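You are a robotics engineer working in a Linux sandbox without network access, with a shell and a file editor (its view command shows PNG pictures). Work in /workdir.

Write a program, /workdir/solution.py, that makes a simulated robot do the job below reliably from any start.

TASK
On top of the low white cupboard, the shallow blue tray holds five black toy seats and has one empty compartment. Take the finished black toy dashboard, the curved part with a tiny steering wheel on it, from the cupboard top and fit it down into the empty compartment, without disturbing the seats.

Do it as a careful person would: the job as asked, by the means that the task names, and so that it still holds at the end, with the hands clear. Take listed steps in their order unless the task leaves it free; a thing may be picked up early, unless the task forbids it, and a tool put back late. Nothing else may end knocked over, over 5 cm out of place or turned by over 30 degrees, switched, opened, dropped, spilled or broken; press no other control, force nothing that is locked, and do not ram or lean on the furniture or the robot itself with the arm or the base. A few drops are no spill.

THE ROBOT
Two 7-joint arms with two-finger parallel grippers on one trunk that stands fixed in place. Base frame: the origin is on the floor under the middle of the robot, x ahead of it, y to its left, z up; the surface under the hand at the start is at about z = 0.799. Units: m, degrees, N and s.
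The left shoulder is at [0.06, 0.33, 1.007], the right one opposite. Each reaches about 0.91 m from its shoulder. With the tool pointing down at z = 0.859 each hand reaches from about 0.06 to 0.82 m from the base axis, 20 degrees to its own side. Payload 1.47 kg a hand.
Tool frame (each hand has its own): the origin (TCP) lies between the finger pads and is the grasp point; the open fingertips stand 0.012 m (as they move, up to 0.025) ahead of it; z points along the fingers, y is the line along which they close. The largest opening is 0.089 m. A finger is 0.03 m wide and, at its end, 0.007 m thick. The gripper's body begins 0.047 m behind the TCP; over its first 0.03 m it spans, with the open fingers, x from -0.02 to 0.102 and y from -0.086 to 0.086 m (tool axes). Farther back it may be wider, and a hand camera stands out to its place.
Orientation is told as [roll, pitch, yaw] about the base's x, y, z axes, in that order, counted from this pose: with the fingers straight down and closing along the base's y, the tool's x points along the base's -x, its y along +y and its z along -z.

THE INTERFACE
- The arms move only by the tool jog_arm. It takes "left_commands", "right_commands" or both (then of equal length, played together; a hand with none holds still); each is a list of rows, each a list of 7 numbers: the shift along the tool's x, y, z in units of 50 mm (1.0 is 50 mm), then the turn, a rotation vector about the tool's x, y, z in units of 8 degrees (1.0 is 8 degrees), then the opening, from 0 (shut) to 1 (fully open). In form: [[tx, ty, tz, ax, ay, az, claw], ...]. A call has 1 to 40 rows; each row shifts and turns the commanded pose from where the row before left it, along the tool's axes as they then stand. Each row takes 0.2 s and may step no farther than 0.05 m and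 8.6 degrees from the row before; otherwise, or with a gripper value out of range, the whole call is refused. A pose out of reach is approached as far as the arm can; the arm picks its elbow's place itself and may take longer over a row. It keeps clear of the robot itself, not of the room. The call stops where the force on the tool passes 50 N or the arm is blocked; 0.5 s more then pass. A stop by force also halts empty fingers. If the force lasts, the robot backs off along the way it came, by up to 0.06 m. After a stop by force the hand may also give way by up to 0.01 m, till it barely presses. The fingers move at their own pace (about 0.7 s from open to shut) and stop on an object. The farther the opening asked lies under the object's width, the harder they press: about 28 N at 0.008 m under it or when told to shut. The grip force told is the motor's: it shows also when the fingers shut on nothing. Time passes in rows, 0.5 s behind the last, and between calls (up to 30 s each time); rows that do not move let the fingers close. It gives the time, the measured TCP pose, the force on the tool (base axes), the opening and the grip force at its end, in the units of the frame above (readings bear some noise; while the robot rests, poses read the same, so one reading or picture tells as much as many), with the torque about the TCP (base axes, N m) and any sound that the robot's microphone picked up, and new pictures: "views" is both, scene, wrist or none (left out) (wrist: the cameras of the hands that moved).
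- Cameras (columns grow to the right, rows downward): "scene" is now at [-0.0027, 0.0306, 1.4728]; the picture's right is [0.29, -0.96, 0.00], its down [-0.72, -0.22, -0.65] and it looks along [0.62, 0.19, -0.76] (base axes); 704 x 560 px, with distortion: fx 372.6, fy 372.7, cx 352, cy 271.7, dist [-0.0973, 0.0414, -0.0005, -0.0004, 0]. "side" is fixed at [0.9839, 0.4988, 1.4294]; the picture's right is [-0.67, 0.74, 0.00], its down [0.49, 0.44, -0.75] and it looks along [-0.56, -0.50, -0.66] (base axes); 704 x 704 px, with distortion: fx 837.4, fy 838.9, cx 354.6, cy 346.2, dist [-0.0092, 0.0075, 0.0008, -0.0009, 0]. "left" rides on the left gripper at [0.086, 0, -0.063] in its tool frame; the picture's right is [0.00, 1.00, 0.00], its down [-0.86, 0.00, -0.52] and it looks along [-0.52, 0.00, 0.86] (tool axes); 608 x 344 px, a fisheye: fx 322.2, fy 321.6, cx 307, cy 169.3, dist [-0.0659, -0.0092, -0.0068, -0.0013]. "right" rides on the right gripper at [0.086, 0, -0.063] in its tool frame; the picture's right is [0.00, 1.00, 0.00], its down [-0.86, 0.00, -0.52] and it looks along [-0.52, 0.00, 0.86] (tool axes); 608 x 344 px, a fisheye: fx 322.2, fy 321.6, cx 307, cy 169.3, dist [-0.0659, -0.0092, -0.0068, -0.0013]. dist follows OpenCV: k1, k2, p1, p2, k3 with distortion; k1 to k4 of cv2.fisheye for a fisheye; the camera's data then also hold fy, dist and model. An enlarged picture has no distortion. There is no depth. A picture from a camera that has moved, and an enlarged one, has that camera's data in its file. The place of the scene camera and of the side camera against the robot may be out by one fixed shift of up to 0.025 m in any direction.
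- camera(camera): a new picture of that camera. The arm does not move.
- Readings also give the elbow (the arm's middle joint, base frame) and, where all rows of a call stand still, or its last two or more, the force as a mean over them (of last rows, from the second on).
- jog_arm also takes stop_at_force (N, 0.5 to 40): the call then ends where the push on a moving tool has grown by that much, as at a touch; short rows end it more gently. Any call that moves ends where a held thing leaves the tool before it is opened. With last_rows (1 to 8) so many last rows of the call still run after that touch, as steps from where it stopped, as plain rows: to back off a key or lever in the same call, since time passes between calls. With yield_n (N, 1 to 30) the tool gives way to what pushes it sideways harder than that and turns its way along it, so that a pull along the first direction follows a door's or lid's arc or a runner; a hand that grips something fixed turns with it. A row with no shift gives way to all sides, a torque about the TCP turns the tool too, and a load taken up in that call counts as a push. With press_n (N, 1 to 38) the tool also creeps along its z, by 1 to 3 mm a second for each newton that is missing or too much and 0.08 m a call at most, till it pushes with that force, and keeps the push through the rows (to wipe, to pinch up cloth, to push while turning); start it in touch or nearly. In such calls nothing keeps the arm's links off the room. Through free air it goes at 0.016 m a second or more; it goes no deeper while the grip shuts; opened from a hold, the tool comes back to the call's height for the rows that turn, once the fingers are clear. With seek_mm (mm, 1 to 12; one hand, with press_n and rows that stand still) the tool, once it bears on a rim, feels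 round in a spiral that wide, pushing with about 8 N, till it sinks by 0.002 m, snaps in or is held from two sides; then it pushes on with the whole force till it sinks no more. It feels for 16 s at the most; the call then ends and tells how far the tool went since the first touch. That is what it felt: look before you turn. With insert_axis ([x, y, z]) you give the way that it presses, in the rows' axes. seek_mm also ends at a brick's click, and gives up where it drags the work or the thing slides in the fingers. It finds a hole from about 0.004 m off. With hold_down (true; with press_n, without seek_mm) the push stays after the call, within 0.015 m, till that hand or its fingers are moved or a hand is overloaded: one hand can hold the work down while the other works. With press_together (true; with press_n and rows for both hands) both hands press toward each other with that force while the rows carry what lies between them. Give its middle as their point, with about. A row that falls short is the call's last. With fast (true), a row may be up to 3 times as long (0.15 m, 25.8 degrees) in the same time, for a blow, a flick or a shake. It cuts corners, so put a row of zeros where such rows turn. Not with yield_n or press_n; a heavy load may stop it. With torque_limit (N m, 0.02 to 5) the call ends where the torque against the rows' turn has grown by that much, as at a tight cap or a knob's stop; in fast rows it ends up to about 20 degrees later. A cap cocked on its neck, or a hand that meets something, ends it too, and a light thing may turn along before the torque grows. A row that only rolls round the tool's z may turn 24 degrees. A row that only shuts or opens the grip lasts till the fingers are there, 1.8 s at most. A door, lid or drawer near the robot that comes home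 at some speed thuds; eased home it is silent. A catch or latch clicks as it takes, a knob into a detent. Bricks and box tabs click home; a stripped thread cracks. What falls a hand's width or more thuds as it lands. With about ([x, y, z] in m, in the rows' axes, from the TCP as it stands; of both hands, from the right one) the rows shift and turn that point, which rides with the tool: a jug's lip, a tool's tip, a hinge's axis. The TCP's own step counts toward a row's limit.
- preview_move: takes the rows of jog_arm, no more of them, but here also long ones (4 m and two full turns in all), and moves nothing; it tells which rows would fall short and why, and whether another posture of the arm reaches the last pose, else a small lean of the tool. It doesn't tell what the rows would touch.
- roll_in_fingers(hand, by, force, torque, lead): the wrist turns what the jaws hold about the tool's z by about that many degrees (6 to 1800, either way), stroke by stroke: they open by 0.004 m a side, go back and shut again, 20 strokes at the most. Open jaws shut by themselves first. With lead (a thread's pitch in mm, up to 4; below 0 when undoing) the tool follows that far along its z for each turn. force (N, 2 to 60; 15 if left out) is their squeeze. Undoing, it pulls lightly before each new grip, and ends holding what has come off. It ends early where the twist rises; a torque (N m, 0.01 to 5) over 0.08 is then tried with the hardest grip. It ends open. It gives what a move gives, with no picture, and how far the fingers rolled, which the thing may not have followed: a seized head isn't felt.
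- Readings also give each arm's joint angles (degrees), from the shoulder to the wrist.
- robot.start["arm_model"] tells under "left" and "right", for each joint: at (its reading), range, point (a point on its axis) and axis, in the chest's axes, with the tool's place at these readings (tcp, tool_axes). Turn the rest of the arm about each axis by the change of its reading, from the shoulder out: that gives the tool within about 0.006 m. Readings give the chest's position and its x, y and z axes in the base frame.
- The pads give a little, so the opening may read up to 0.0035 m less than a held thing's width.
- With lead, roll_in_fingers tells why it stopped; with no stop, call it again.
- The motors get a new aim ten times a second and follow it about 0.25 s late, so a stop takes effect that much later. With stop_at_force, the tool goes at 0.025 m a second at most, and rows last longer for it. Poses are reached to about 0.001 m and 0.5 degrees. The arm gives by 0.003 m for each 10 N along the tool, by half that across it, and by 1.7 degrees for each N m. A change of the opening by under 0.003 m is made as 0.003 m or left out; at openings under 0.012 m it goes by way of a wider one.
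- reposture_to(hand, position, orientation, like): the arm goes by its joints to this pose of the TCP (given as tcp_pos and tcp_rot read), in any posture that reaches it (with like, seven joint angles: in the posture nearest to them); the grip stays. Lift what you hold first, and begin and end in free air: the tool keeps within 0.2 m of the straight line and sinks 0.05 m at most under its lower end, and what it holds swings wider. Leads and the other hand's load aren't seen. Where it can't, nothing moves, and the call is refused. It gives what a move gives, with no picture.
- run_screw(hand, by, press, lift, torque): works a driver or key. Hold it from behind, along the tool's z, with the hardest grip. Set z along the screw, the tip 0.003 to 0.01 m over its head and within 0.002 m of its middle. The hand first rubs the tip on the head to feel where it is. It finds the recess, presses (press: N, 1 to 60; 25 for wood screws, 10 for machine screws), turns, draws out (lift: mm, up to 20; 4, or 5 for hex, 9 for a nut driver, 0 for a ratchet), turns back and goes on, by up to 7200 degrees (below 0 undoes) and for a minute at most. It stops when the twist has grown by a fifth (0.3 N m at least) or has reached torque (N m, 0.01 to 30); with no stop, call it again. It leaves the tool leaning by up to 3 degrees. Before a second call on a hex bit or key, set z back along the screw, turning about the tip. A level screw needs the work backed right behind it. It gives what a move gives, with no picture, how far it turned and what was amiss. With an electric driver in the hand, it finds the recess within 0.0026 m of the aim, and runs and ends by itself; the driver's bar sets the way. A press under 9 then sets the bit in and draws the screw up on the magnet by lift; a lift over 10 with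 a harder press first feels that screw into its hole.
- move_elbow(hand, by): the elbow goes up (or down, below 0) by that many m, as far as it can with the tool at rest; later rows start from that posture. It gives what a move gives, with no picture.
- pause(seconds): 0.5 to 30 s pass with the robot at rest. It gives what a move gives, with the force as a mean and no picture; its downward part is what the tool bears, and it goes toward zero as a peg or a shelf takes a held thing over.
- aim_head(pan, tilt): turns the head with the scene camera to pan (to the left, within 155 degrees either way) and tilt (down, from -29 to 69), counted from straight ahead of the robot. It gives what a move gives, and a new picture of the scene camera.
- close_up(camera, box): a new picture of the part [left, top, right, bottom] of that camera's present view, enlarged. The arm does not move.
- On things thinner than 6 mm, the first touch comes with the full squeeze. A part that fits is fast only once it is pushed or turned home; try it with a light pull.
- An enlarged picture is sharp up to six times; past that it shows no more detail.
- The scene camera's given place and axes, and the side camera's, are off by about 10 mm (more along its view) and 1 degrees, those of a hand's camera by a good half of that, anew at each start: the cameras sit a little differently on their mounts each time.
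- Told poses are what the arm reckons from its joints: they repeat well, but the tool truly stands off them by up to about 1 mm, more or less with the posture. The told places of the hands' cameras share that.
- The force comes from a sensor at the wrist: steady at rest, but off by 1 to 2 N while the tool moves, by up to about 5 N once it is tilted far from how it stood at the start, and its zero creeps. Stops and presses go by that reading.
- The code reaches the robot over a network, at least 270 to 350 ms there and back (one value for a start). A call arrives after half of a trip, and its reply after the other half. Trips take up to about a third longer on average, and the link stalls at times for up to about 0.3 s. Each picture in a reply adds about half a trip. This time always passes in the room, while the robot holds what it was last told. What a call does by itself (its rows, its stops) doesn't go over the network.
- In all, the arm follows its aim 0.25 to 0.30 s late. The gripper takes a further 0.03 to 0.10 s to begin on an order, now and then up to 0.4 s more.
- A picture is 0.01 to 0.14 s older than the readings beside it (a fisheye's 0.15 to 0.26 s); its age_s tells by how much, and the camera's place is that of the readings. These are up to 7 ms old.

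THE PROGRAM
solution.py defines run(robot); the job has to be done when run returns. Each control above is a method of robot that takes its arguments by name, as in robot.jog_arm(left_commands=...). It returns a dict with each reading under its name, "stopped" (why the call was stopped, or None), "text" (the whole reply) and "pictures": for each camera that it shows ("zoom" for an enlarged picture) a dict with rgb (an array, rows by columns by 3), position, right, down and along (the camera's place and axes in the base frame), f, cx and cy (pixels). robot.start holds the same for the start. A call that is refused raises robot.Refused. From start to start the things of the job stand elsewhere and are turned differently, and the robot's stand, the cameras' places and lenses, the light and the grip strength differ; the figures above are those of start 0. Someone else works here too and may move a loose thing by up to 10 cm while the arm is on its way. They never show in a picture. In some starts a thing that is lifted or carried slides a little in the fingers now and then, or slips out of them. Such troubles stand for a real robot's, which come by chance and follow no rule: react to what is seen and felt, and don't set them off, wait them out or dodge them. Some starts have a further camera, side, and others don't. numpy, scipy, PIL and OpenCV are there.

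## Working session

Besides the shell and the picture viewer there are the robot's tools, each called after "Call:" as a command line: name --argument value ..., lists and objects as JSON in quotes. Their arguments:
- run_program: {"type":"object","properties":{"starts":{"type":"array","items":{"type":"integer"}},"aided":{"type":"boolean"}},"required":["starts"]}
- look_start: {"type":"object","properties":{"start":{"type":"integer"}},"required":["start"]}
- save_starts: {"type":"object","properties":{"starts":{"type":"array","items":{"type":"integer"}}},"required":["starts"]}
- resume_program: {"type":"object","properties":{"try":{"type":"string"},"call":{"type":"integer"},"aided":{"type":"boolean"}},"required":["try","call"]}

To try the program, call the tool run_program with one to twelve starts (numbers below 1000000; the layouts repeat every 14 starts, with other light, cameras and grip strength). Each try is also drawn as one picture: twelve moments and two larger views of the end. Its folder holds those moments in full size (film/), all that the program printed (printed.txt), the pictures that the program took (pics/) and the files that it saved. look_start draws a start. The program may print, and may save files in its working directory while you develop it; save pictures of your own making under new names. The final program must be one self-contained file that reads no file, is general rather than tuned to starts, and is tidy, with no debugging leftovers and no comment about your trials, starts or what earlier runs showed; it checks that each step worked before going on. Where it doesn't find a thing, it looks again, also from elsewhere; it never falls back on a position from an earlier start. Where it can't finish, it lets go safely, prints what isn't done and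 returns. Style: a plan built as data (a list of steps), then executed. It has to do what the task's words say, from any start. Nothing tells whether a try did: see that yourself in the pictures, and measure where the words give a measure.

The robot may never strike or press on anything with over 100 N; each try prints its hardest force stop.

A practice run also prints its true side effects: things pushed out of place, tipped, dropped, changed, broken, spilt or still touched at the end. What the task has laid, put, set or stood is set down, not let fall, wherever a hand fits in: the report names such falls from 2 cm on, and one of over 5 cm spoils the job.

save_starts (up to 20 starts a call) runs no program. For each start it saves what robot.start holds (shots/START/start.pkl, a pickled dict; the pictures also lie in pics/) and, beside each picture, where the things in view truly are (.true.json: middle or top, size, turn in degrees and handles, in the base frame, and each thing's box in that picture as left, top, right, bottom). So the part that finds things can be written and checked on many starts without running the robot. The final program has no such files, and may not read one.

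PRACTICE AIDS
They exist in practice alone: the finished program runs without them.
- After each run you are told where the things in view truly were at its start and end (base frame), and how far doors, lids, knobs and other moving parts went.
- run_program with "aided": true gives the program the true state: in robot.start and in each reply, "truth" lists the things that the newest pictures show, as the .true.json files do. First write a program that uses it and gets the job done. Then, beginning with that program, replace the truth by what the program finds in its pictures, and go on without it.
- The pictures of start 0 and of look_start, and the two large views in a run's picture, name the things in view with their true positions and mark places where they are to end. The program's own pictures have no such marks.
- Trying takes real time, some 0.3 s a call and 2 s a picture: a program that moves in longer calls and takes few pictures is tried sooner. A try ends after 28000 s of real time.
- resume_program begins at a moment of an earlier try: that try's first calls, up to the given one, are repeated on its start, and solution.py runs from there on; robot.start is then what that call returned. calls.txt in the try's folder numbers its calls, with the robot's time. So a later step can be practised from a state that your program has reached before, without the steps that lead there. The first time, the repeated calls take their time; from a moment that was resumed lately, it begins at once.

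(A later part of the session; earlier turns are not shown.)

```bash
cd /workdir && cat src/b_vision.py
```

```text
# ------------------------------------------------------------------------------------- pictures

class View:
    """A picture with its camera. Flat coordinates are those of an ideal camera of focal length 1.

    The mount corrects the camera's told pose. For the hand camera, the tool's pose and the opening
    tell where the fingers block the view.
    """

    def __init__(self, picture, mount=np.eye(4), tool=None, opening=0.0):
        self.picture, self.tool, self.opening = picture, tool, opening
        self.rgb = picture["rgb"].astype(np.float32)
        self.light = cv2.GaussianBlur((self.rgb / 255) ** 1.6, (0, 0), 0.8)
        self.told = told_pose(picture)
        self.set_mount(mount)

    def set_mount(self, mount, with_pads=True):
        self.pose, self.blocked = self.told @ mount, []
        if self.tool is not None:
            fingers = link_shape(self.opening) + (pad_shape(self.opening) if with_pads else [])
            self.blocked = [ConvexHull(self.flatten(moved(self.tool, piece))) for piece in fingers]

    def flatten(self, points):
        return flatten(moved(inverse(self.pose), points))

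    def pixels(self, flat):
        picture = self.picture
        radius = np.linalg.norm(flat, axis=-1, keepdims=True) + 1e-9
        if picture.get("model") == "fisheye":
            angle = np.arctan(radius)
            flat = flat * angle / radius * np.polyval([*picture["dist"][::-1], 1], angle ** 2)
        elif picture.get("dist") is not None:
            flat = flat * np.polyval([picture["dist"][1], picture["dist"][0], 1], radius ** 2)
        return flat * (picture["f"], picture.get("fy", picture["f"])) + (picture["cx"], picture["cy"])

    def sample(self, image, flat):
        """An image's values at a 2-D array of flat points; NaN outside the picture."""
        return cv2.remap(image, self.pixels(flat).astype(np.float32), None, cv2.INTER_LINEAR, borderValue=[np.nan] * 4)

    def top_down(self, points):
        """The colours at a 2-D array of points in the room; NaN where they are not in view."""
        flat = self.flatten(points)
        colours = self.sample(self.rgb, flat)
        colours[covered(self.blocked, flat, 0.02) | (np.linalg.norm(flat, axis=-1) > 1.4)] = np.nan
        return colours


def told_pose(picture):
    axes = np.stack([picture["right"], picture["down"], picture["along"]], axis=1)
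    return frame(picture["position"], Rotation.from_matrix(axes).as_matrix())


def flatten(points):
    return points[..., :2] / np.maximum(points[..., 2:], 0.005)


def covered(hulls, flat, margin=0.0):
    inside = np.zeros(flat.shape[:-1], bool)
    for hull in hulls:
        inside |= (flat @ hull.equations[:, :2].T + hull.equations[:, 2]).max(axis=-1) < margin
    return inside


def grid(centre, half_x, half_y, cell):
    """A level grid of points round a centre; rows run along x and columns along y."""
    x, y = np.meshgrid(np.arange(-half_x, half_x, cell), np.arange(-half_y, half_y, cell), indexing="ij")
    return np.stack([x, y, 0 * x], axis=-1) + centre


def balanced(colours):
    """Colours relative to the white of the cupboard top, which is the brightest large area."""
    seen = colours[np.isfinite(colours[..., 0])]
    if len(seen) == 0:
        return colours
    light = seen.min(axis=1)
    return colours / np.median(seen[light >= np.percentile(light, 75)], axis=0)


def saturation(colours):
    return 1 - colours.min(axis=-1) / (colours.max(axis=-1) + 1e-6)


def darkness(colours):
    return np.clip((0.75 - colours[..., 0]) / 0.35, 0, 1)


def search(evidence, points, shape, border):
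    """Where a shape, with a clear border round it, best covers a map of evidence.

    Gives the best (score, pose) for each yaw, the best first; a score of 1 is a perfect match.
    """
    cell = points[1, 0, 0] - points[0, 0, 0]
    half = int((np.linalg.norm(np.vstack(shape), axis=1).max() + border) / cell) + 1
    found = []
    for yaw in range(0, 360, 6):
        outside = np.ones((2 * half + 1, 2 * half + 1), np.uint8)
        for piece in shape:
            corners = moved(turn("z", yaw), piece)[:, 1::-1] / cell + half
            cv2.fillConvexPoly(outside, cv2.convexHull(np.round(corners * 16).astype(np.int32)), 0, shift=4)
        distance = distance_transform_edt(outside) * cell
        inside, ring = distance == 0, (distance > 0) & (distance <= border)
        scores = cv2.filter2D(evidence.astype(np.float32), -1, inside / inside.sum() - ring / ring.sum())
        best = np.unravel_index(scores.argmax(), scores.shape)
        found.append((scores[best], shift(*points[best][:2]) @ turn("z", yaw)))
    return sorted(found, key=lambda match: -match[0])


def outline(in_camera, shape, blocked):
    """Points of a shape that lie on its unhidden outline, and the outward directions in the picture."""
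    hulls = [ConvexHull(flatten(moved(in_camera, piece))) for piece in shape]
    corners = np.vstack(shape)
    spacing = np.ptp(corners, axis=0).max() / 60 / moved(in_camera, corners)[:, 2].mean()
    points, normals = [], []
    for piece, hull in zip(shape, hulls):
        for (i, j), line in zip(hull.simplices, hull.equations):
            count = min(round(np.linalg.norm(hull.points[i] - hull.points[j]) / spacing), 100)
            points += [piece[i] + (piece[j] - piece[i]) * (k + 0.5) / count for k in range(count)]
            normals += [line[:2]] * count
    points, normals = np.reshape(points, (-1, 3)), np.reshape(normals, (-1, 2))
    flat = flatten(moved(in_camera, points))
    shown = ~covered(hulls, flat + normals * spacing / 3) & ~covered(blocked, flat, 0.015)
    return points[shown], normals[shown]


def match_edges(view, in_camera, shape, reach, channel):
    """For each outline point, the strongest step from dark to light within reach across the outline."""
    points, normals = outline(in_camera, shape, view.blocked)
    if len(points) == 0:
        return points, normals, normals, np.zeros(0)
    placed = moved(in_camera, points)
    offsets = np.linspace(-1, 1, 41) * reach / np.maximum(placed[:, 2:], 0.005)
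    flat = flatten(placed)[:, None] + normals[:, None] * offsets[..., None]
    profiles = view.sample(view.light, flat)[..., channel]
    seen = np.isfinite(profiles).all(axis=1)
    profiles, flat = profiles[seen], flat[seen]
    best = gaussian_filter1d(profiles, 1.5, axis=1, order=1, mode="nearest").argmax(axis=1)
    rows = np.arange(len(best))
    inner, outer = profiles[rows, np.maximum(best - 8, 0)], profiles[rows, np.minimum(best + 8, 40)]
    return points[seen], normals[seen], flat[rows, best], (outer - inner) / (outer + inner + 0.02)


def fit_outlines(sights, spread, reaches, channel=0):
    """Fit unknowns so that the outlines of shapes meet the edges in pictures.

    A sight is (view, shape, in_camera), where in_camera(unknowns) is the shape's pose in that camera.
    The spread tells how far from zero each unknown may be expected. Edges are sought within each
    reach (mm) in turn. Gives the unknowns and the share of the outlines that is borne out.
    """
    unknowns, prior = np.zeros(len(spread)), 1 / np.square(spread)

    def misses(values):
        errors = []
        for (_, _, in_camera), (points, normals, edges, _) in zip(sights, matches):
            placed = moved(in_camera(values), points)
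            errors.append(((flatten(placed) - edges) * normals).sum(axis=1) * placed[:, 2] / MM)
        return np.concatenate(errors)

    for reach in reaches:
        matches = [match_edges(view, in_camera(unknowns), shape, reach * MM, channel) for view, shape, in_camera in sights]
        trust = np.clip(np.concatenate([match[3] for match in matches]) / 0.15 - 0.5, 0, 1)
        if trust.sum() < 20:
            return unknowns, 0.0
        for _ in range(3):
            errors = misses(unknowns)
            slopes = np.stack([misses(unknowns + step) - errors for step in np.eye(len(spread)) * 0.01], axis=1) / 0.01
            weights = trust / (1 + (errors / (0.25 * reach)) ** 2)
            unknowns = unknowns - np.linalg.solve(slopes.T * weights @ slopes + np.diag(prior),
                                                  slopes.T * weights @ errors + prior * unknowns)
    return unknowns, np.mean(trust * (np.abs(misses(unknowns)) < 0.4 * reaches[-1]))


def fit_pose(views, shape, guess, spread, reaches, channel=0):
    """Refine a shape's pose; spread is in mm and degrees along and about its own axes."""
    sights = [(view, shape, lambda step, start=inverse(view.pose) @ guess: start @ nudge(step)) for view in views]
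    step, support = fit_outlines(sights, spread, reaches, channel)
    return guess @ nudge(step), support


def find_tray(view):
    """The tray's rough pose from one picture: the blue patch that has its size. None if there is none."""
    cell = 0.003
    points = grid((*WORK_MIDDLE, NOMINAL_TOP + RIM / 2), *WORK_HALF_SIZE, cell)
    colours = balanced(view.top_down(points))
    blue = colours[..., 2] - colours[..., 0] > 0.22 * colours[..., 2] + 0.01
    blue = binary_opening(binary_fill_holes(binary_closing(blue)), iterations=2)
    for contour in cv2.findContours(blue.astype(np.uint8), cv2.RETR_EXTERNAL, cv2.CHAIN_APPROX_SIMPLE)[0]:
        corners = points[0, 0, :2] + cv2.boxPoints(cv2.minAreaRect(contour))[:, ::-1] * cell
        width, length = sorted(np.diff(corners[:3], axis=0), key=np.linalg.norm)
        if 0.16 < np.linalg.norm(length) < 0.23 and 0.065 < np.linalg.norm(width) < 0.14:
            return shift(*corners.mean(axis=0), NOMINAL_TOP) @ turn("z", np.degrees(np.arctan2(length[1], length[0])))
    return None


def calibrate(views, tray):
    """How the hand camera truly sits on its mount, and the tray's pose, from several views of the tray.

    The tray alone brings the camera close; the finger pads then tie it to the hand.
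    """
    def camera(unknowns, view):
        return inverse(view.told @ mount @ nudge(unknowns))

    def tray_pose(unknowns):
        return tray @ nudge([*unknowns[6:9], 0, 0, unknowns[9]])

    on_tray = [(view, TRAY, lambda u, view=view: camera(u, view) @ tray_pose(u)) for view in views]
    on_pads = [(view, pad_shape(view.opening), lambda u, view=view: camera(u, view) @ view.tool) for view in views]
    mount = np.eye(4)
    for sights, reaches in ((on_tray, [30, 20, 12, 8, 5]), (on_tray + on_pads, [5, 4, 3, 3])):
        for view in views:
            view.set_mount(mount, with_pads=sights is on_tray)
        unknowns, support = fit_outlines(sights, [6, 6, 6, 1, 1, 1, 20, 20, 0.5, 5], reaches)
        mount, tray = mount @ nudge(unknowns), tray_pose(unknowns)
    for view in views:
        view.set_mount(mount)
    return mount, tray, support


def cell_blue(view, tray):
    """How blue the middle of each compartment looks; a seat in it hides the blue floor."""
    middles = [view.top_down(moved(tray @ cell, grid((0, 0, 0.008), 0.016, 0.008, MM))) for cell in CELLS]
    return np.array([np.mean(colours[..., 2] - colours[..., 0]) for colours in middles])


def find_dashboard(view, room, centre, half_size):
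    """The pose of the dashboard where it lies on the cupboard top near a centre, and its support."""
    points = grid((centre[0], centre[1], room.top + 0.007), half_size, half_size, half_size / 100)
    evidence = np.nan_to_num(darkness(balanced(view.top_down(points)))) * room.is_open(points)
    matches = search(evidence, points, DASHBOARD, 0.007)
    if matches[0][0] < 0.3:
        return None, 0.0
    best = shift(z=room.top) @ matches[0][1]
    guesses = [best @ turn("z", yaw) for yaw in (0, 180)]
    return max((fit_lying([view], guess, [6, 4, 2.5, 1.5]) for guess in guesses), key=lambda fit: fit[1])


def fit_lying(views, guess, reaches):
    return fit_pose(views, DASHBOARD, guess, [10, 10, 0.001, 0.001, 0.001, 15], reaches)


class Room:
    """What stands on the cupboard top: wherever no view shows the bare top, something stands.

    The tray and the yellow dish are low; anything else counts as tall.
    """

    CELL = 0.002
    LOW, TALL, OVERHANG = 0.021, 0.13, 0.005

    def __init__(self, views, tray):
        self.top = tray[2, 3]
        self.points = grid((*WORK_MIDDLE, self.top), *WORK_HALF_SIZE, self.CELL)
        white = bare = yellow = np.zeros(self.points.shape[:2], bool)
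        for view in views:
            colours = cv2.GaussianBlur(balanced(view.top_down(self.points)), (3, 3), 0.6)
            light, tint = colours.min(axis=-1), saturation(colours)
            white = white | (light > 0.75) & (tint < 0.08)
            bare = bare | (light > 0.6) & (tint < 0.2)
            yellow = yellow | (colours[..., 2] < 0.6 * colours[..., 0]) & (colours[..., 1] > 0.25)
        _, labels, stats, _ = cv2.connectedComponentsWithStats(binary_opening(white, iterations=2).astype(np.uint8))
        largest = labels == 1 + stats[1:, cv2.CC_STAT_AREA].argmax()
        corners = cv2.boxPoints(cv2.minAreaRect(cv2.findNonZero(largest.astype(np.uint8))))
        self.surface = cv2.fillConvexPoly(np.zeros(largest.shape, np.uint8), corners.astype(np.int32), 1) > 0
        self.taken = binary_opening(self.surface & ~bare, iterations=2)
        self.dish = binary_dilation(binary_opening(yellow & self.taken, iterations=4), iterations=8)
        self.tray = self.under(tray, TRAY, 0.001)
        self.around_tray = self.under(tray, TRAY, 0.012)
        self.leave_out(None)

    def leave_out(self, part):
        """Work out the distances to everything but the dashboard."""
        others = self.taken & ~self.around_tray
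        if part is not None:
            others &= ~self.under(part, DASHBOARD, 0.012)
        self.to_tray = self.distances(self.tray)
        self.to_low = self.distances(others & self.dish)
        self.to_tall = self.distances(others & ~self.dish) - self.OVERHANG
        self.to_any = self.distances(others | self.tray | ~self.surface)

    def distances(self, mask):
        if not mask.any():
            return np.ones(mask.shape)
        return (distance_transform_edt(~mask) - distance_transform_edt(mask) + mask - 0.5) * self.CELL

    def clearance(self, points, with_tray=True):
        """The least distance from some points to the things that stand about."""
        layers = [(self.to_low, self.LOW), (self.to_tall, self.TALL)] + [(self.to_tray, RIM)] * with_tray
        return min(np.maximum(self.at(layer, points), points[..., 2] - self.top - height).min() for layer, height in layers)

    def bare_around(self, points):
        """How far the bare top extends round the spots under some points."""
        return self.at(self.to_any, points).min()

    def under(self, pose, shape, margin):
        """The cells of the map that lie under a shape."""
        return covered([ConvexHull(moved(pose, np.vstack(shape))[:, :2])], self.points[..., :2], margin)

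    def at(self, layer, points):
        cells = (points[..., :2] - self.points[0, 0, :2]) / self.CELL
        return map_coordinates(layer, np.moveaxis(cells, -1, 0), order=1, mode="nearest")

    def is_open(self, points):
        return self.at((self.surface & ~self.tray).astype(float), points)
```

```bash
cd /workdir && cat src/d_planner.py src/e_job.py; cat dev/hook.py; cat dev/build.sh
```

```text
# ------------------------------------------------------------------------------------- planning

PART_WIDTH = 0.0555                     # the opening with the dashboard held by its ends
PICK_OPENING, GRIP_OPENING, RELEASE_GAIN = 0.072, 0.045, 0.006
PAD_CORNER = np.array([-0.015, 0, fingertip(PART_WIDTH)])  # the pads' lowest point while the hand leans
PAD_GAP = 0.002                         # from there to the cupboard top, or to the tray's rim
CONTACT = np.array([0.0023, 0.001, 0.0095])  # midway between the hook and the other end
CARRY_LIFT = 0.026
HAND_AT_PICK, HAND_AT_PLACE = skin(hand_shape(PICK_OPENING)), skin(hand_shape(PART_WIDTH + RELEASE_GAIN))


def leaning(heading, pitch):
    """The tool's axes with the fingers leaning toward a heading and the camera above them."""
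    return turn("ZYX", [heading, -pitch, 180])


def grip_pose(heading, pitch):
    """The tool in the dashboard's frame, with one corner of each pad beside an end."""
    off_centre = (CONTACT[2] - PAD_GAP) / np.tan(np.radians(2 * pitch))
    return (shift(*CONTACT[:2], PAD_GAP) @ turn("z", heading) @ shift(x=-off_centre)
            @ leaning(0, pitch) @ shift(*-PAD_CORNER))


def pose_merit(room, hand, tool, hand_points, with_tray):
    """How well a tool pose keeps clear of things and within reach; None if it does not."""
    clearance, reach = room.clearance(moved(tool, hand_points), with_tray), hand.spare_reach(tool)
    twist = (np.degrees(np.arctan2(tool[1, 2], tool[0, 2])) - hand.bearing(tool[:3, 3]) + 180) % 360 - 180
    if clearance < 0 or reach < 0.01 or abs(twist) > 115:
        return None
    return 0.6 * min(clearance / MM, 12) + 0.1 * min(reach / MM, 50) - 0.03 * max(abs(twist) - 70, 0)


def best_placing(room, hand, cell, held):
    """The merit and the tool pose for letting go into a cell of a dashboard held so; None if there is none.

    The dashboard has the most play when it lies a little askew, so several yaws are weighed.
    """
    options = []
    for flip, yaw in itertools.product((0, 180), range(-22, 12, 2)):
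        corners = moved(turn("z", flip + yaw), DASHBOARD_CORNERS)[:, :2]
        play = ((CELL_SIZE - np.ptp(corners, axis=0)) / 2).min()
        tool = cell @ shift(*-(corners.min(axis=0) + corners.max(axis=0)) / 2) @ turn("z", flip + yaw) @ inverse(held)
        fall = cell[2, 3] - FLOOR + RIM + PAD_GAP - moved(tool, np.vstack(pad_shape(PART_WIDTH)))[:, 2].min()
        tool = shift(z=fall) @ tool
        merit = pose_merit(room, hand, tool, HAND_AT_PLACE, with_tray=False)
        if merit is not None and play > MM and fall < 0.018:
            options.append((merit + 4 * play / MM, tool))
    return max(options, key=lambda option: option[0], default=None)


def best_grip(room, hand, part, cell):
    """The grip that best suits both the dashboard's place and the cell; None if there is none."""
    options = []
    for side, skew, pitch in itertools.product((90, -90), (0, -7, -13), (35, 42, 49, 55)):
        grip = grip_pose(side + skew, pitch)
        merit = pose_merit(room, hand, part @ grip, HAND_AT_PICK, with_tray=True)
        placing = merit is not None and best_placing(room, hand, cell, inverse(grip))
        if placing:
            options.append((merit + placing[0] - 0.2 * abs(skew) - 0.03 * abs(pitch - 42), grip))
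    return max(options, key=lambda option: option[0], default=(None, None))[1]


def staging_pose(room, placing, held):
    """A pose short of the cell, at carrying height, with the held dashboard over the bare top."""
    tool = shift(z=room.top + CARRY_LIFT - (placing @ held)[2, 3]) @ placing
    back = -tool[:2, 2] / np.linalg.norm(tool[:2, 2])
    poses = [shift(*back * distance) @ tool for distance in np.arange(0.04, 0.15, 0.005)]
    return max(poses, key=lambda pose: min(room.bare_around(moved(pose @ held, DASHBOARD_CORNERS)), 0.012))


def carry_route(room, start, goal, held):
    """Poses from start to goal that keep the hand clear and the dashboard over the bare top."""
    def margin(poses):
        return min(min(room.clearance(moved(pose, HAND_AT_PLACE)) - 0.004,
                       room.bare_around(moved(pose @ held, DASHBOARD_CORNERS))) for pose in poses)

    spin = rotation_vector(inverse(start) @ goal)
    middle = shift(*(goal - start)[:3, 3] / 2) @ start
    detours = sorted(itertools.product(np.arange(-2, 3) * 0.05, repeat=2), key=np.linalg.norm)
    wanted, routes = min(0.004, margin([start, goal]) - MM), []
    for detour, share in itertools.product(detours, (0.5, 0, 1)):
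        via = shift(*detour) @ middle @ nudge([0, 0, 0, *spin * share])
        routes.append((margin(between(start, via) + between(via, goal)), [via, goal]))
        if routes[-1][0] >= wanted:
            break
    return max(routes, key=lambda route: route[0])[1]


# -------------------------------------------------------------------------------------- the job

class Job:
    """The steps of the job and what they have found out. A step raises Setback if it did not work."""

    HEAD_AIMS = ((0, 43), (25, 43), (-25, 43), (0, 58), (0, 30))
    TRAY_VIEWS = ((0.30, 20, 0), (0.34, 35, 70), (0.34, 35, -70))    # distance, tilt, roll
    TOP_VIEWS = ((-0.24, -0.03), (-0.17, 0.13))                      # looked at from above, beside the tray
    CLEAR_HEIGHT = 0.17

    def __init__(self, robot):
        self.robot, self.hand = robot, Hand(robot)
        self.tray = self.cell = self.room = self.part = self.grip = self.held = self.placing = None
        self.views = []

    def clear_the_view(self):
        """Raise the right forearm about its elbow, which stays where it is, and draw the left hand aside."""
        start = self.robot.start
        arm, chest = start["arm_model"]["right"], chest_pose(start)
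        elbow, bend = chest @ shift(*arm["point"][3]), np.array([0, 0, 0, -40, 0, 0, 0])
        raised = elbow @ nudge([0, 0, 0, *np.multiply(arm["axis"][3], bend[3])]) @ inverse(elbow) @ tool_pose(start, "right")
        self.hand.take(self.robot.reposture_to(hand="right", like=(arm["at"] + bend).tolist(), **pose_arguments(raised)))
        self.hand.reposture(shift(0.45, 0.33, NOMINAL_TOP + 0.3) @ leaning(0, 20))

    def spot_the_tray(self):
        for pan, tilt in self.HEAD_AIMS:
            self.tray = find_tray(View(self.robot.aim_head(pan=pan, tilt=tilt)["pictures"]["scene"]))
            if self.tray is not None:
                return
        raise Setback("no blue tray is in sight")

    def survey(self):
        """Calibrate the hand camera on the tray, find the empty compartment and map the cupboard top."""
        hand, views = self.hand, []
        for distance, tilt, roll in self.TRAY_VIEWS:
            hand.move(hand.viewpoint(self.tray[:3, 3], distance, tilt, roll))
            views.append(hand.look())
            seen = find_tray(views[-1])
            self.tray = self.tray if seen is None else seen
        for offset in self.TOP_VIEWS:
            hand.move(hand.viewpoint(self.tray[:3, 3] + (*offset, 0), 0.36))
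            views.append(hand.look())
        hand.mount, self.tray, support = calibrate(views, self.tray)
        if support < 0.6:
            raise Setback("the tray's outline does not fit the pictures")
        blue = cell_blue(views[0], self.tray)
        if not blue.max() > 1.3 * np.sort(blue)[-2]:
            raise Setback("no compartment stands out as empty")
        self.cell, self.views = CELLS[blue.argmax()], views
        self.room = Room(views, self.tray)

    def locate_the_dashboard(self):
        """Find it in the survey's pictures unless its place is roughly known, then measure it from above."""
        hand = self.hand
        if self.part is None:
            self.part, support = max((find_dashboard(view, self.room, WORK_MIDDLE, 0.4) for view in self.views), key=lambda fit: fit[1])
            if support < 0.35:
                self.part = None
                raise Setback("the dashboard is not in sight")
        for _ in range(3):
            expected, self.part = self.part, None
            hand.rise_to(self.room.top + self.CLEAR_HEIGHT)
            hand.move(hand.viewpoint(expected[:3, 3], 0.28))
            view = hand.look()
            self.part, support = find_dashboard(view, self.room, expected[:3, 3], 0.17)
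            if support < 0.35:
                break
            if difference(self.part, expected)[0] < 0.04:
                self.part, support = find_dashboard(hand.zoom(self.part, 0.03), self.room, self.part[:3, 3], 0.06)
                if support < 0.7:
                    break
                self.room = Room(self.views + [view], self.tray)
                self.room.leave_out(self.part)
                return
        self.part = None
        raise Setback("the dashboard is not where it was seen")

    def reach_for_it(self):
        """Choose a grip, and hover over it in a posture from which the arm can go the whole way."""
        hand, cell = self.hand, self.tray @ self.cell
        self.grip = best_grip(self.room, hand, self.part, cell)
        if self.grip is None:
            raise Setback("no grip keeps clear of the things around")
        pick, held = self.part @ self.grip, inverse(self.grip)
        placing, lifted = best_placing(self.room, hand, cell, held)[1], shift(z=CARRY_LIFT) @ pick
        path = [pick, lifted, *carry_route(self.room, lifted, staging_pose(self.room, placing, held), held), placing]
        hand.set_opening(PICK_OPENING)
        for like in hand.POSTURES:
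            hand.reposture(shift(z=self.CLEAR_HEIGHT) @ pick, like)
            if hand.can_follow(path):
                return
        raise Setback("the arm cannot go the whole way")

    def take_it(self):
        """Come down in stages, measuring the dashboard anew at each, then close on its ends."""
        hand = self.hand
        for height in (0.06, 0.02, 0.0):
            hand.move(shift(z=height) @ self.part @ self.grip, touch=5 if height < 0.05 else None)
            part, support = fit_lying([hand.zoom(self.part, 0.015)], self.part, [5, 3, 2, 1.5])
            if support < 0.6 or difference(part, self.part)[0] > (0.008 if height else 0.003):
                raise Setback("the dashboard has been moved")
            self.part = part
        self.held = inverse(hand.pose) @ self.part
        hand.set_opening(GRIP_OPENING)
        self.check_the_grip()
        hand.move(shift(z=CARRY_LIFT) @ hand.pose, step=0.01)
        self.measure_in_hand()

    def check_the_grip(self):
        if abs(self.hand.opening - PART_WIDTH) > 0.004 or self.hand.squeeze < 5:
            raise Setback("the dashboard is not held by its ends")

    def measure_in_hand(self, channel=0):
        hand = self.hand
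        view = hand.zoom(hand.pose @ self.held, 0.008)
        self.check_the_grip()
        part, support = fit_pose([view], DASHBOARD, hand.pose @ self.held, [4, 4, 1, 6, 3, 8], [5, 3, 2, 1.2, 1.2], channel)
        if support < 0.6:
            raise Setback("the dashboard has shifted in the fingers")
        self.held = inverse(hand.pose) @ part

    def plan_the_placing(self):
        placing = best_placing(self.room, self.hand, self.tray @ self.cell, self.held)
        if placing is None:
            raise Setback("the dashboard cannot go in as it is held")
        self.placing = placing[1]

    def measure_the_tray(self):
        tray, support = fit_pose([self.hand.look()], TRAY, self.tray, [10, 10, 0.3, 0.001, 0.001, 3], [8, 4, 2, 2])
        if support < 0.5 or difference(tray, self.tray)[0] > 0.01:
            raise Setback("the tray is not where it was seen")
        self.tray = tray

    def carry_it(self):
        self.plan_the_placing()
        staging = staging_pose(self.room, self.placing, self.held)
        self.hand.move(*carry_route(self.room, self.hand.pose, staging, self.held), step=0.02, swing=6)
        self.measure_the_tray()
        self.measure_in_hand()

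    def fit_it_in(self):
        hand = self.hand
        self.plan_the_placing()
        hand.move(shift(z=hand.pose[2, 3] - self.placing[2, 3]) @ self.placing, shift(z=0.005) @ self.placing, touch=5)
        self.measure_the_tray()
        fit_pose([hand.zoom(hand.pose @ self.held, 0.008)], DASHBOARD, hand.pose @ self.held, [4, 4, 1, 6, 3, 8], [2, 1.2, 1.2], 2)
        self.plan_the_placing()
        hand.move(shift(z=0.005) @ self.placing, self.placing, touch=5)
        self.part = hand.pose @ self.held
        hand.set_opening(hand.opening + RELEASE_GAIN)
        self.held = None
        hand.move(shift(z=0.06) @ hand.pose, step=0.015)

    def check_it_is_seated(self):
        hand = self.hand
        hand.set_opening(FULL_OPENING)
        guess = shift(z=(self.tray @ self.cell)[2, 3] - self.part[2, 3]) @ self.part
        views = [hand.zoom(guess, 0.015)]
        hand.move(shift(*-hand.pose[:2, 2] * 0.08) @ hand.pose)
        views.append(hand.zoom(guess, 0.015))
        hand.rise_to(self.room.top + self.CLEAR_HEIGHT)
        hand.move(hand.viewpoint(guess[:3, 3], 0.33, 40))
        views.append(hand.zoom(guess, 0.015))
        self.part, support = fit_pose(views, DASHBOARD, guess, [4, 4, 4, 10, 10, 10], [5, 3, 2, 1.2, 1.2], channel=2)

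    def withdraw(self):
        self.hand.rise_to(self.hand.pose[2, 3] + 0.12)

    def let_go_safely(self):
        """Set down anything that is still held, open the fingers and lift the hand clear."""
        hand = self.hand
        if self.held is not None and hand.squeeze > 5:
            lowest = moved(hand.pose @ self.held, DASHBOARD_CORNERS)[:, 2].min()
            with contextlib.suppress(Setback):
                hand.move(shift(z=self.room.top + MM - lowest) @ hand.pose, touch=5)
        if self.held is not None:
            self.part, self.held = hand.pose @ self.held, None
            hand.set_opening(PICK_OPENING)
        hand.rise_to(NOMINAL_TOP + self.CLEAR_HEIGHT)


# Each step with the step to go back to if it does not work.
PLAN = [
    (Job.clear_the_view, Job.clear_the_view),
    (Job.spot_the_tray, Job.clear_the_view),
    (Job.survey, Job.clear_the_view),
    (Job.locate_the_dashboard, Job.survey),
    (Job.reach_for_it, Job.survey),
    (Job.take_it, Job.locate_the_dashboard),
    (Job.carry_it, Job.locate_the_dashboard),
    (Job.fit_it_in, Job.locate_the_dashboard),
    (Job.check_it_is_seated, Job.locate_the_dashboard),
    (Job.withdraw, Job.withdraw),
]
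MAX_SETBACKS = 3


def run(robot):
    job, steps = Job(robot), [step for step, _ in PLAN]
    index = setbacks = 0
    while index < len(PLAN):
        step, fallback = PLAN[index]
        try:
            step(job)
            index += 1
        except (Setback, robot.Refused) as trouble:
            print(f"{step.__name__}: {trouble}")
            job.let_go_safely()
            setbacks += 1
            if setbacks > MAX_SETBACKS:
                print("Not done:", ", ".join(step.__name__ for step in steps[index:]))
                return
            index = steps.index(fallback)
    print("The dashboard lies in the compartment.")


# ---- development hook (not part of the final program)
import pickle, time, traceback
np.set_printoptions(precision=1, suppress=True, linewidth=220)
LOG = open('log.txt', 'w'); FITS = []; STATE = dict(truth={}, job=None, step='')
def log(*a): print(*a, file=LOG, flush=True)
def fmt(p): return f"{p[:3,3]*1e3} {Rotation.from_matrix(p[:3,:3]).as_euler('xyz',degrees=True)}"
def true_part():
    d = STATE['truth'].get('finished toy dashboard')
    return None if d is None else (d['centre'], d['yaw'], d['tilt'])
class Spy:
    def __init__(s, r): s.r = r; s.start = r.start; s.Refused = r.Refused; s.note(r.start)
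    def note(s, o):
        for t in o.get('truth', []) or []: STATE['truth'][t['name']] = t
    def __getattr__(s, name):
        def call(**kw):
            o = getattr(s.r, name)(**kw); s.note(o)
            if name == 'preview_move': log('  preview', o['text'][:300].replace('\n', ' '))
            elif name in ('jog_arm', 'reposture_to'):
                log(f"  {name[:3]} t={o['clock']} n={len(kw.get('left_commands', []))} {np.array(o['left_tcp_pos'])*1e3} q={np.round(o['left_joint angles']).astype(int)} w={o['left_gripper_width']*1e3:.1f} g={o['left_gripper_force']} F={o['left_force']}", o['stopped'] or '', *[l for l in o['text'].split('\n') if 'sound' in l.lower() or 'heard' in l.lower()])
            return o
        return call
_fit_pose = fit_pose
def fit_pose(views, shape, guess, spread, reaches, channel=0):
    p, s = _fit_pose(views, shape, guess, spread, reaches, channel)
    if views[0].picture.get('model') != 'fisheye' or shape is TRAY:
        log(f"  fit {'tray' if shape is TRAY else 'part'} s={s:.2f} {fmt(p)} d={fmt(inverse(guess)@p)}", '' if shape is TRAY else true_part())
        FITS.append(dict(step=STATE['step'], views=[(v.picture, inverse(v.told)@v.pose, v.tool, v.opening) for v in views], tray=shape is TRAY, guess=guess, pose=p, support=s, truth=true_part(), channel=channel, traypose=STATE['job'].tray, cell=STATE['job'].cell))
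    return p, s
_best_grip = best_grip
def best_grip(room, hand, part, cell):
    t = time.time(); g = _best_grip(room, hand, part, cell)
    if g is not None:
        pl = best_placing(room, hand, cell, inverse(g))[1]
        log(f"  grip head={np.degrees(np.arctan2(g[1,2],g[0,2])):.0f} pitch={np.degrees(np.arccos(-g[2,2])):.0f} pickhead={np.degrees(np.arctan2((part@g)[1,2],(part@g)[0,2])):.0f} clear={room.clearance(moved(part@g,HAND_AT_PICK))*1e3:.1f} reach={hand.spare_reach(part@g)*1e3:.0f} | placehead={np.degrees(np.arctan2(pl[1,2],pl[0,2])):.0f} clear={room.clearance(moved(pl,HAND_AT_PLACE),False)*1e3:.1f} reach={hand.spare_reach(pl)*1e3:.0f} cpu={time.time()-t:.1f}")
    return g
def wrap(f):
    def g(job):
        STATE['job'] = job; STATE['step'] = f.__name__; log(f.__name__)
        try: f(job)
        except Setback as e: log('  SETBACK', e); raise
    g.__name__ = f.__name__
    return g
_w = {}
PLAN = [tuple(_w.setdefault(f, wrap(f)) for f in s) for s in PLAN]
_run = run
def run(robot):
    try: _run(Spy(robot))
    except Exception: log(traceback.format_exc()); raise
    finally:
        j = STATE['job']
        pickle.dump(dict(fits=FITS, views=[(v.picture, inverse(v.told)@v.pose, v.tool, v.opening) for v in j.views], tray=j.tray, cell=j.cell), open('fits.pkl', 'wb'))
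#!/bin/bash
# usage: build.sh [extra files...]
cd /workdir; cat src/[a-e]_*.py "$@" > solution.py; python3 -c "import solution" && wc -l solution.py
```

```bash
cd /workdir && ls runs | tail -25; cat runs/011_start36/log.txt | cut -c1-220; echo; cat runs/011_start20/log.txt | cut -c1-260
```

```text
007_start7
007_start8
007_start9
008_start4
009_start4
010_start14
010_start15
010_start16
010_start17
010_start19
010_start21
010_start24
010_start27
011_start18
011_start20
011_start22
011_start23
011_start25
011_start26
011_start29
011_start30
011_start31
011_start33
011_start35
011_start36
clear_the_view
  rep t=2.5 n=0 [ 365.1  140.9 1098.1] q=[  61  -25  -22  118   -9   86 -139] w=88.7 g=0.1 F=[0.1, -0.1, 0.1] 
  rep t=6.2 n=0 [ 450.2  330.3 1099.4] q=[  0 -33   0 132   0  61   0] w=88.7 g=0.1 F=[1.3, 0.1, 0.4] 
spot_the_tray
survey
  jog t=10.9 n=11 [746.1 120.5 975.1] q=[ 14  26   2 107 -13  -4  11] w=88.7 g=0.0 F=[3.1, 0.7, -0.4] 
  jog t=14.5 n=11 [683.8 158.1 989.8] q=[-60  62  84 110 -45  24 -68] w=88.7 g=0.1 F=[2.7, 0.6, -1.6] 
  jog t=19.6 n=19 [662.9  83.3 988.8] q=[ 23  45  31  72  99 -65 -40] w=88.7 g=0.0 F=[2.8, 0.2, 0.7] 
  jog t=23.4 n=12 [ 533.4   65.9 1062. ] q=[ -18   29   74   84  137  -59 -149] w=88.7 g=0.0 F=[2.6, 0.4, -0.5] 
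  jog t=25.9 n=6 [ 599.1  215.1 1061.8] q=[ -32   31   71   81  136  -61 -150] w=88.7 g=0.0 F=[2.4, 0.4, 0.2] 
locate_the_dashboard
  jog t=30.6 n=6 [688.2  94.4 982.8] q=[  11   63   60   26  120  -72 -166] w=88.7 g=0.2 F=[2.1, 0.5, -0.3] 
  SETBACK the hand fell short of its goal
survey
  jog t=32.4 n=4 [709.9 108.1 977.2] q=[  -5   34   43   89  108  -26 -120] w=88.7 g=0.1 F=[3.4, 0.4, -0.4] 
  jog t=35.1 n=10 [694.1 135.1 983.1] q=[ -39   68   96   94   90  -43 -176] w=88.7 g=0.1 F=[3.2, 1.0, -1.2] 
  SETBACK the hand fell short of its goal
clear_the_view
  rep t=36.1 n=0 [694.1 135.  982.9] q=[ -39   68   96   94   90  -43 -176] w=88.7 g=0.0 F=[3.2, 0.9, -1.2] 
  rep t=40.5 n=0 [ 450.   330.6 1099. ] q=[  0 -33   0 132   0  61   0] w=88.7 g=0.1 F=[1.4, -0.2, 0.2] 
spot_the_tray
survey
  jog t=45.0 n=11 [746.4 119.9 974.2] q=[ 14  26   2 107 -14  -4  13] w=88.7 g=0.1 F=[3.5, 0.8, 0.0] 
  jog t=48.6 n=11 [682.  158.4 989.8] q=[-60  63  84 111 -46  24 -67] w=88.7 g=0.2 F=[2.9, 0.6, -2.2] 
  jog t=53.7 n=19 [658.3  83.9 987.9] q=[ 22  44  32  74  99 -65 -39] w=88.7 g=0.1 F=[2.7, 0.1, 1.1] 
  jog t=57.4 n=12 [ 536.3   62.1 1061.2] q=[ -16   30   73   83  135  -60 -149] w=88.7 g=0.0 F=[2.5, 0.8, -0.4] 
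  jog t=59.8 n=6 [ 602.2  213.  1060.9] q=[ -31   32   71   80  135  -61 -150] w=88.7 g=0.1 F=[2.1, 0.4, 0.0] 
locate_the_dashboard
  jog t=65.1 n=6 [688.9  93.8 982.8] q=[  12   64   63   24  117  -73 -166] w=88.7 g=0.1 F=[2.2, 0.4, 0.0] 
  SETBACK the hand fell short of its goal
survey
  jog t=67.0 n=4 [709.  108.  975.8] q=[  -6   34   45   89  107  -27 -119] w=88.7 g=0.1 F=[3.5, 0.2, -0.2] 
  jog t=69.5 n=10 [694.6 135.3 984.5] q=[ -39   68   97   94   90  -43 -175] w=88.7 g=0.1 F=[3.1, 0.5, -1.5] 
  SETBACK the hand fell short of its goal

clear_the_view
  rep t=2.5 n=0 [ 344.   187.4 1104. ] q=[  62  -35  -24  122  -14   90 -138] w=88.7 g=0.0 F=[0.0, 0.1, -0.1] 
  rep t=6.3 n=0 [ 449.9  329.7 1099.9] q=[  1 -33  -1 132   0  61   0] w=88.7 g=0.1 F=[1.0, 0.5, 0.8] 
spot_the_tray
survey
  jog t=11.1 n=11 [702.   82.9 972.7] q=[ 19  21  -1 114 -18  -6  16] w=88.7 g=0.2 F=[3.3, 0.6, 2.4] 
  jog t=14.5 n=10 [654.5 151.2 988.7] q=[-64  66  88 116 -52  26 -63] w=88.7 g=0.2 F=[3.9, 0.0, 1.8] 
  jog t=19.7 n=19 [630.1  72.3 989.4] q=[ 21  40  35  83  97 -65 -34] w=88.7 g=0.0 F=[2.1, 1.4, 2.2] 
  jog t=23.6 n=12 [ 503.8   52.  1061.2] q=[ -21   26   77   89  140  -58 -150] w=88.7 g=0.1 F=[2.5, 0.6, 1.2] 
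  jog t=26.1 n=6 [ 569.4  201.5 1061.4] q=[ -38   26   76   89  140  -58 -150] w=88.7 g=0.1 F=[1.9, 0.6, 1.5] 
locate_the_dashboard
  jog t=30.9 n=4 [571.8 198.  981.1] q=[ -36   25   70  101  137  -44 -144] w=88.7 g=0.0 F=[2.1, 0.7, 1.5] 
  fit part s=0.91 [610.7 186.5 799.3] [ -0.   0. 129.] d=[ 0.3 -0.1 -0. ] [-0.  0.  3.] ([0.606, 0.187, 0.804], 129.0, 66)
  fit part s=0.22 [610.8 186.6 799.3] [ -0.   -0.  -51.1] d=[-0.3  0.2  0. ] [-0.  -0.   2.9] ([0.606, 0.187, 0.804], 129.0, 66)
reach_for_it
  grip head=-90 pitch=42 pickhead=39 clear=57.0 reach=237 | placehead=0 clear=45.2 reach=83 cpu=0.3
  jog t=36.1 n=3 [571.8 198.  981.2] q=[ -36   25   70  101  137  -44 -144] w=72.1 g=0.1 F=[2.1, 0.8, 1.5] 
  rep t=41.6 n=0 [605.6 185.3 997.6] q=[-78 -32  95 118  -8  37  68] w=72.1 g=0.1 F=[0.7, 1.2, 1.7] 
  preview every row is in reach
take_it
  jog t=43.6 n=4 [604.2 185.3 887.2] q=[-89 -40 109 124  -3  24  72] w=72.1 g=0.2 F=[0.7, 1.3, 1.8] 
  fit part s=0.96 [611.  187.2 799.3] [ -0.   0. 129.] d=[ 0.4 -0.7 -0. ] [-0.  0.  0.] ([0.606, 0.187, 0.804], 129.0, 66)
  jog t=46.8 n=2 [604.3 186.6 847.4] q=[-93 -44 114 125  -1  18  74] w=72.1 g=0.1 F=[0.8, 1.1, 1.7] 
  fit part s=0.96 [611.4 187.4 799.3] [ -0.   0. 129.] d=[-0.  -0.4 -0. ] [-0.  0.  0.] ([0.606, 0.187, 0.804], 129.0, 66)
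  jog t=49.1 n=2 [604.4 187.7 827.8] q=[-95 -46 116 125   0  16  74] w=72.1 g=0.1 F=[0.7, 1.2, 1.6] 
  fit part s=0.93 [611.4 187.7 799.3] [ -0.    0.  129.1] d=[ 0.2 -0.2 -0. ] [-0.   0.   0.1] ([0.606, 0.187, 0.804], 129.0, 66)
  jog t=51.3 n=3 [604.4 187.5 827.9] q=[-95 -46 116 125   0  17  74] w=55.1 g=26.6 F=[0.7, 1.2, 1.5] 
  jog t=53.0 n=4 [604.3 186.8 853.2] q=[-93 -43 113 125  -3  20  75] w=55.1 g=26.4 F=[0.7, 1.4, 1.4] 
  fit part s=0.89 [611.1 186.9 824.4] [  0.3   0.5 129. ] d=[ 0.4  0.  -0.1] [ 0.3  0.4 -0.7] ([0.605, 0.186, 0.83], 129.0, 66)
carry_it
  jog t=56.0 n=13 [667.6  60.3 854.2] q=[-108  -44  130  109   -5   11   58] w=44.9 g=0.0 F=[1.8, 1.2, 2.0] stopped in row 9 (left hand): the held thing left the tool; the commanded pose is now the measured one
  SETBACK the arm stopped: stopped in row 9 (left hand): the held thing left the tool; the commanded pose is now the measured one
  jog t=57.9 n=3 [667.7  60.2 854.1] q=[-108  -44  130  109   -5   11   58] w=72.1 g=0.1 F=[1.7, 1.2, 1.8] 
  jog t=59.5 n=4 [667.6  60.1 969.2] q=[-102  -32  124  105   -8   24   53] w=72.1 g=0.1 F=[1.9, 1.3, 1.9] 
locate_the_dashboard
  jog t=61.8 n=6 [ 635.2   74.4 1007.1] q=[-125  -12  148  110   12   29   -8] w=72.1 g=0.1 F=[2.1, 0.4, 1.5] 
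  jog t=64.0 n=3 [645.5 126.  980.6] q=[-130  -12  149  115   14   24  -10] w=72.1 g=0.0 F=[2.0, 0.6, 1.6] 
  fit part s=0.94 [684.5 110.7 799.3] [-0.  -0.  77.3] d=[ 0.4  0.3 -0. ] [-0.  -0.  -0.7] ([0.681, 0.114, 0.804], 77.0, 66)
  fit part s=0.21 [683.1 111.  799.3] [  -0.     0.  -102.2] d=[-0.4 -1.7  0. ] [-0.   0.  -0.2] ([0.681, 0.114, 0.804], 77.0, 66)
reach_for_it
  grip head=-90 pitch=42 pickhead=-13 clear=25.7 reach=211 | placehead=0 clear=45.2 reach=83 cpu=0.1
  jog t=68.8 n=3 [645.4 125.8 980.6] q=[-130  -12  148  115   14   24  -10] w=72.1 g=0.1 F=[2.1, 0.6, 1.6] 
  rep t=72.2 n=0 [679.8 114.4 997.3] q=[-12  16  31 112 -42  15  40] w=72.1 g=0.0 F=[2.5, 1.0, 2.1] 
  preview every row is in reach
take_it
  jog t=74.4 n=4 [678.7 113.8 887.3] q=[  5  26  10 111 -70   4  67] w=72.1 g=0.0 F=[2.9, 0.9, 2.0] 
  fit part s=0.96 [685.  110.5 799.3] [-0.   0.  77.4] d=[-0.  -0.6 -0. ] [-0.   0.   0.1] ([0.681, 0.114, 0.804], 77.0, 66)
  jog t=77.5 n=3 [680.5 115.6 847.5] q=[ 13  31  -1 106 -89   0  88] w=72.1 g=0.0 F=[2.7, 0.8, 2.0] 
  fit part s=0.94 [685.  110.7 799.3] [-0.   0.  77.4] d=[ 0.2  0.  -0. ] [-0.   0.   0.1] ([0.681, 0.114, 0.804], 77.0, 66)
  jog t=80.0 n=2 [679.4 115.6 827.6] q=[ 14  34  -2 104 -96  -1  97] w=72.1 g=0.1 F=[2.7, 0.8, 2.1] 
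  fit part s=0.96 [685.2 110.5 799.3] [-0.   0.  77.4] d=[-0.2 -0.3 -0. ] [-0.  0. -0.] ([0.681, 0.114, 0.804], 77.0, 66)
  jog t=82.4 n=3 [679.5 115.8 827.8] q=[ 14  34  -2 104 -96  -1  97] w=55.1 g=26.8 F=[2.7, 0.8, 2.2] 
  jog t=84.1 n=4 [679.6 116.4 853.7] q=[ 12  30   1 108 -82   0  82] w=55.1 g=26.2 F=[2.8, 0.8, 2.1] 
  fit part s=0.93 [684.8 111.2 825.2] [-0.1  0.5 77.4] d=[ 0.1 -0.1  0. ] [-0.1  0.5 -0.1] ([0.681, 0.115, 0.83], 77.0, 66)
carry_it
  jog t=87.3 n=9 [700.5  -3.  854.5] q=[ 24  40   7  91 -67  24  84] w=55.1 g=26.1 F=[2.3, 1.0, 2.3] 
  fit tray s=0.96 [779.4  59.9 799.5] [ 0.  -0.  90.2] d=[ 0.5 -0.1  0.2] [ 0.  -0.   0.1] 
  fit part s=0.95 [707.1  -6.5 826.5] [-0.   0.7 89.8] d=[-0.  0.  0.] [0.  0.2 0. ] ([0.702, -0.004, 0.832], 89.0, 66)
fit_it_in
  jog t=91.8 n=4 [756.3  -0.7 848. ] q=[ 22  50   9  77 -61  28  74] w=55.1 g=26.8 F=[2.1, 1.0, 2.0] 
  fit tray s=0.93 [779.4  59.3 799.9] [ 0.  -0.  90.2] d=[-0.5  0.   0.4] [ 0.  -0.  -0.1] 
  fit part s=0.50 [762.7  -4.1 819.7] [ 2.  -0.5 90.7] d=[0.1 0.1 0. ] [ 2.  -0.3  0.4] ([0.758, -0.001, 0.825], 90.0, 66)
  jog t=94.4 n=3 [756.1  -2.  843.6] q=[ 22  50   8  76 -61  27  74] w=55.1 g=26.5 F=[2.2, 1.0, 2.1] 
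  jog t=96.0 n=3 [756.1  -1.9 843.6] q=[ 22  50   8  76 -61  27  74] w=61.2 g=0.1 F=[2.3, 1.0, 2.1] 
  jog t=97.9 n=5 [756.2  -1.4 904.2] q=[ 20  45  12  77 -56  32  68] w=61.2 g=0.0 F=[2.1, 1.1, 2.1] 
check_it_is_seated
  jog t=99.6 n=3 [756.2  -1.4 904.1] q=[ 20  45  12  77 -56  32  68] w=88.7 g=0.1 F=[2.2, 0.9, 2.1] 
  jog t=101.6 n=3 [702.7  -3.  903.7] q=[ 23  36   9  91 -60  29  77] w=88.7 g=0.1 F=[2.4, 1.2, 2.0] 
  jog t=103.5 n=3 [702.6  -3.2 969.9] q=[ 21  31  13  89 -53  35  68] w=88.7 g=0.2 F=[2.4, 1.0, 2.2] 
  jog t=105.8 n=6 [598.5  73.3 952. ] q=[ -16   10   42  127 -175   26  169] w=88.7 g=0.0 F=[4.5, 0.9, 3.2] 
  fit part s=0.30 [762.2  -6.9 801.7] [-2.4 -3.4 91.6] d=[-3.1 -0.7 -0.3] [-2.3 -3.2  1.3] ([0.757, -0.002, 0.806], 91.0, 66)
withdraw
  jog t=108.3 n=5 [ 598.    72.8 1072.9] q=[ -80    6  106  118 -165    8  159] w=88.7 g=0.1 F=[4.5, 0.6, 3.1] 
```

```bash
cd /workdir && cat dev/lib.py dev/show.py dev/show2.py; ls runs/011_start20 runs/011_start20/pics | head -80
```

```text
import pickle,time,sys,glob
exec(''.join(open(f).read() for f in sorted(glob.glob('/workdir/src/[a-e]_*.py'))))
np.set_printoptions(precision=2,suppress=True,linewidth=200)
def mk(v): return View(*v)
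def draw(v,pose,shape=DASHBOARD,im=None,col=(0,0,255),gamma=.6):
    if im is None: im=((v.rgb[...,::-1]/255)**gamma*255).astype('uint8').copy()
    if pose is None: return im
    ic=inverse(v.pose)@pose;pts,nr=outline(ic,shape,v.blocked)
    for q in v.pixels(flatten(moved(ic,pts))): cv2.circle(im,tuple(int(round(a)) for a in q),1,col,-1)
    return im
def sheet(tiles,n,sz=450,name='viz/a.png'):
    out=[]
    for t in tiles:
        lab=None
        if isinstance(t,tuple): t,lab=t
        k=sz/max(t.shape[:2]);t=cv2.resize(t,None,fx=k,fy=k,interpolation=cv2.INTER_AREA);o=np.zeros((sz,sz,3),'uint8');o[:t.shape[0],:t.shape[1]]=t[:sz,:sz]
        if lab: cv2.putText(o,lab,(4,16),0,.55,(0,255,255),1)
        out.append(o)
    while len(out)%n: out.append(out[0]*0)
    cv2.imwrite(name,np.vstack([np.hstack(out[i:i+n]) for i in range(0,len(out),n)]))
def fits(run): return pickle.load(open(f'/workdir/runs/{run}/fits.pkl','rb'))['fits']
exec(open('dev/lib.py').read())
F=fits(sys.argv[1])[int(sys.argv[2]):int(sys.argv[3]) or None]
sheet([(draw(mk(v),f['pose'],TRAY if f['tray'] else DASHBOARD),f"{f['step']} {f['support']:.2f}") for f in F for v in f['views']],int(sys.argv[4]),int(sys.argv[5]))
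exec(open('dev/lib.py').read())
T=[]
for r in sys.argv[1:]:
    F=fits(r);a=[f for f in F if f['step']=='fit_it_in' and not f['tray']][-1];b=F[-1]
    T+=[(draw(mk(a['views'][0]),None),r)]+[draw(mk(v),None) for v in b['views']]
sheet(T,8,240)
runs/011_start20:
calls.txt
film
film.png
fits.pkl
log.txt
pics
printed.txt
solution.py

runs/011_start20/pics:
000_left.json
000_left.png
000_right.json
000_right.png
000_scene.json
000_scene.png
000_side.json
000_side.png
004_scene.json
004_scene.png
006_left.json
006_left.png
009_left.json
009_left.png
012_left.json
012_left.png
014_left.json
014_left.png
017_left.json
017_left.png
019_left.json
019_left.png
021_zoom.json
021_zoom.png
027_zoom.json
027_zoom.png
030_zoom.json
030_zoom.png
032_zoom.json
032_zoom.png
036_zoom.json
036_zoom.png
042_left.json
042_left.png
044_left.json
044_left.png
045_zoom.json
045_zoom.png
052_zoom.json
052_zoom.png
055_zoom.json
055_zoom.png
057_zoom.json
057_zoom.png
061_zoom.json
061_zoom.png
063_left.json
063_left.png
064_zoom.json
064_zoom.png
067_left.json
067_left.png
068_zoom.json
068_zoom.png
074_zoom.json
074_zoom.png
076_zoom.json
076_zoom.png
080_zoom.json
080_zoom.png
```

```bash
cd /workdir && python3 dev/show2.py 011_start20 011_start18 011_start22 011_start23 011_start25 011_start26 011_start29 011_start30 && echo ok; grep -h "fit part" runs/01[01]_*/log.txt | wc -l; for r in runs/01[01]_*; do echo -n "$r: "; awk '/^carry_it/{f=1} /^fit_it_in/{f=0} f&&/fit part/{print}' $r/log.txt | sed 's/.*s=\([0-9.]*\).*d=\(.*\) (\[.*/\1 \2/' | tr '\n' ' '; echo; done
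```

```text
ok
177
runs/010_start14: 0.81 [ 0.2  0.3 -1.2] [0.6 0.3 1.1] 
runs/010_start15: 0.96 [-0.  -0.  -0.2] [-0.2  0.2 -0. ] 
runs/010_start16: 0.91 [-0.  -0.  -0.1] [-0.2  0.2 -0. ] 
runs/010_start17: 0.97 [ 0.   0.  -0.4] [ 0.1 -0.  -0. ] 
runs/010_start19: 0.92 [-0.  -0.  -0.4] [-0.   0.2  0. ] 
runs/010_start21: 0.88 [-0.   0.  -0.1] [ 0.1 -0.   0. ] 
runs/010_start24: 0.95 [-0.  -0.   0.3] [-0.1  0.3 -0.1] 
runs/010_start27: 0.96 [ 0.  0. -0.] [-0.2  0.2  0. ] 
runs/011_start18: 0.88 [-0.1 -0.  -0.1] [ 0.   0.3 -0. ] 
runs/011_start20: 0.94 [ 0.4  0.3 -0. ] [-0.  -0.  -0.7] 0.21 [-0.4 -1.7  0. ] [-0.   0.  -0.2] 0.96 [-0.  -0.6 -0. ] [-0.   0.   0.1] 0.94 [ 0.2  0.  -0. ] [-0.   0.   0.1] 0.96 [-0.2 -0.3 -0. ] [-0.  0. -0.] 0.93 [ 0.1 -0.1  0. ] [-0.1  0.5 -0.1] 0.95 [-0.  0.  0.] [0.  0.2 0. ] 
runs/011_start22: 0.88 [-0.  0.  0.] [-0.1  0.1 -0. ] 
runs/011_start23: 0.97 [-0.  -0.   0.1] [-0.   0.4 -0. ] 
runs/011_start25: 0.92 [-0.   0.  -0.1] [-0.2  0.4 -0. ] 
runs/011_start26: 0.88 [ 0.   0.  -0.2] [ 0.2 -0.  -0. ] 
runs/011_start29: 0.95 [-0.  -0.   0.2] [-0.1  0.3 -0.1] 
runs/011_start30: 0.90 [ 0.  -1.  -0.6] [ 0.7 -0.2  0.5] 
runs/011_start31: 0.89 [ 0.3  0.3 -0.1] [ 0.1 -1.5  1.3] 
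runs/011_start33: 0.97 [-0.  -0.1 -0.1] [-0.2  0.4 -0. ] 
runs/011_start35: 0.79 [1.5 1.  1. ] [-1.7 -3.   4.2] 
runs/011_start36: 
```

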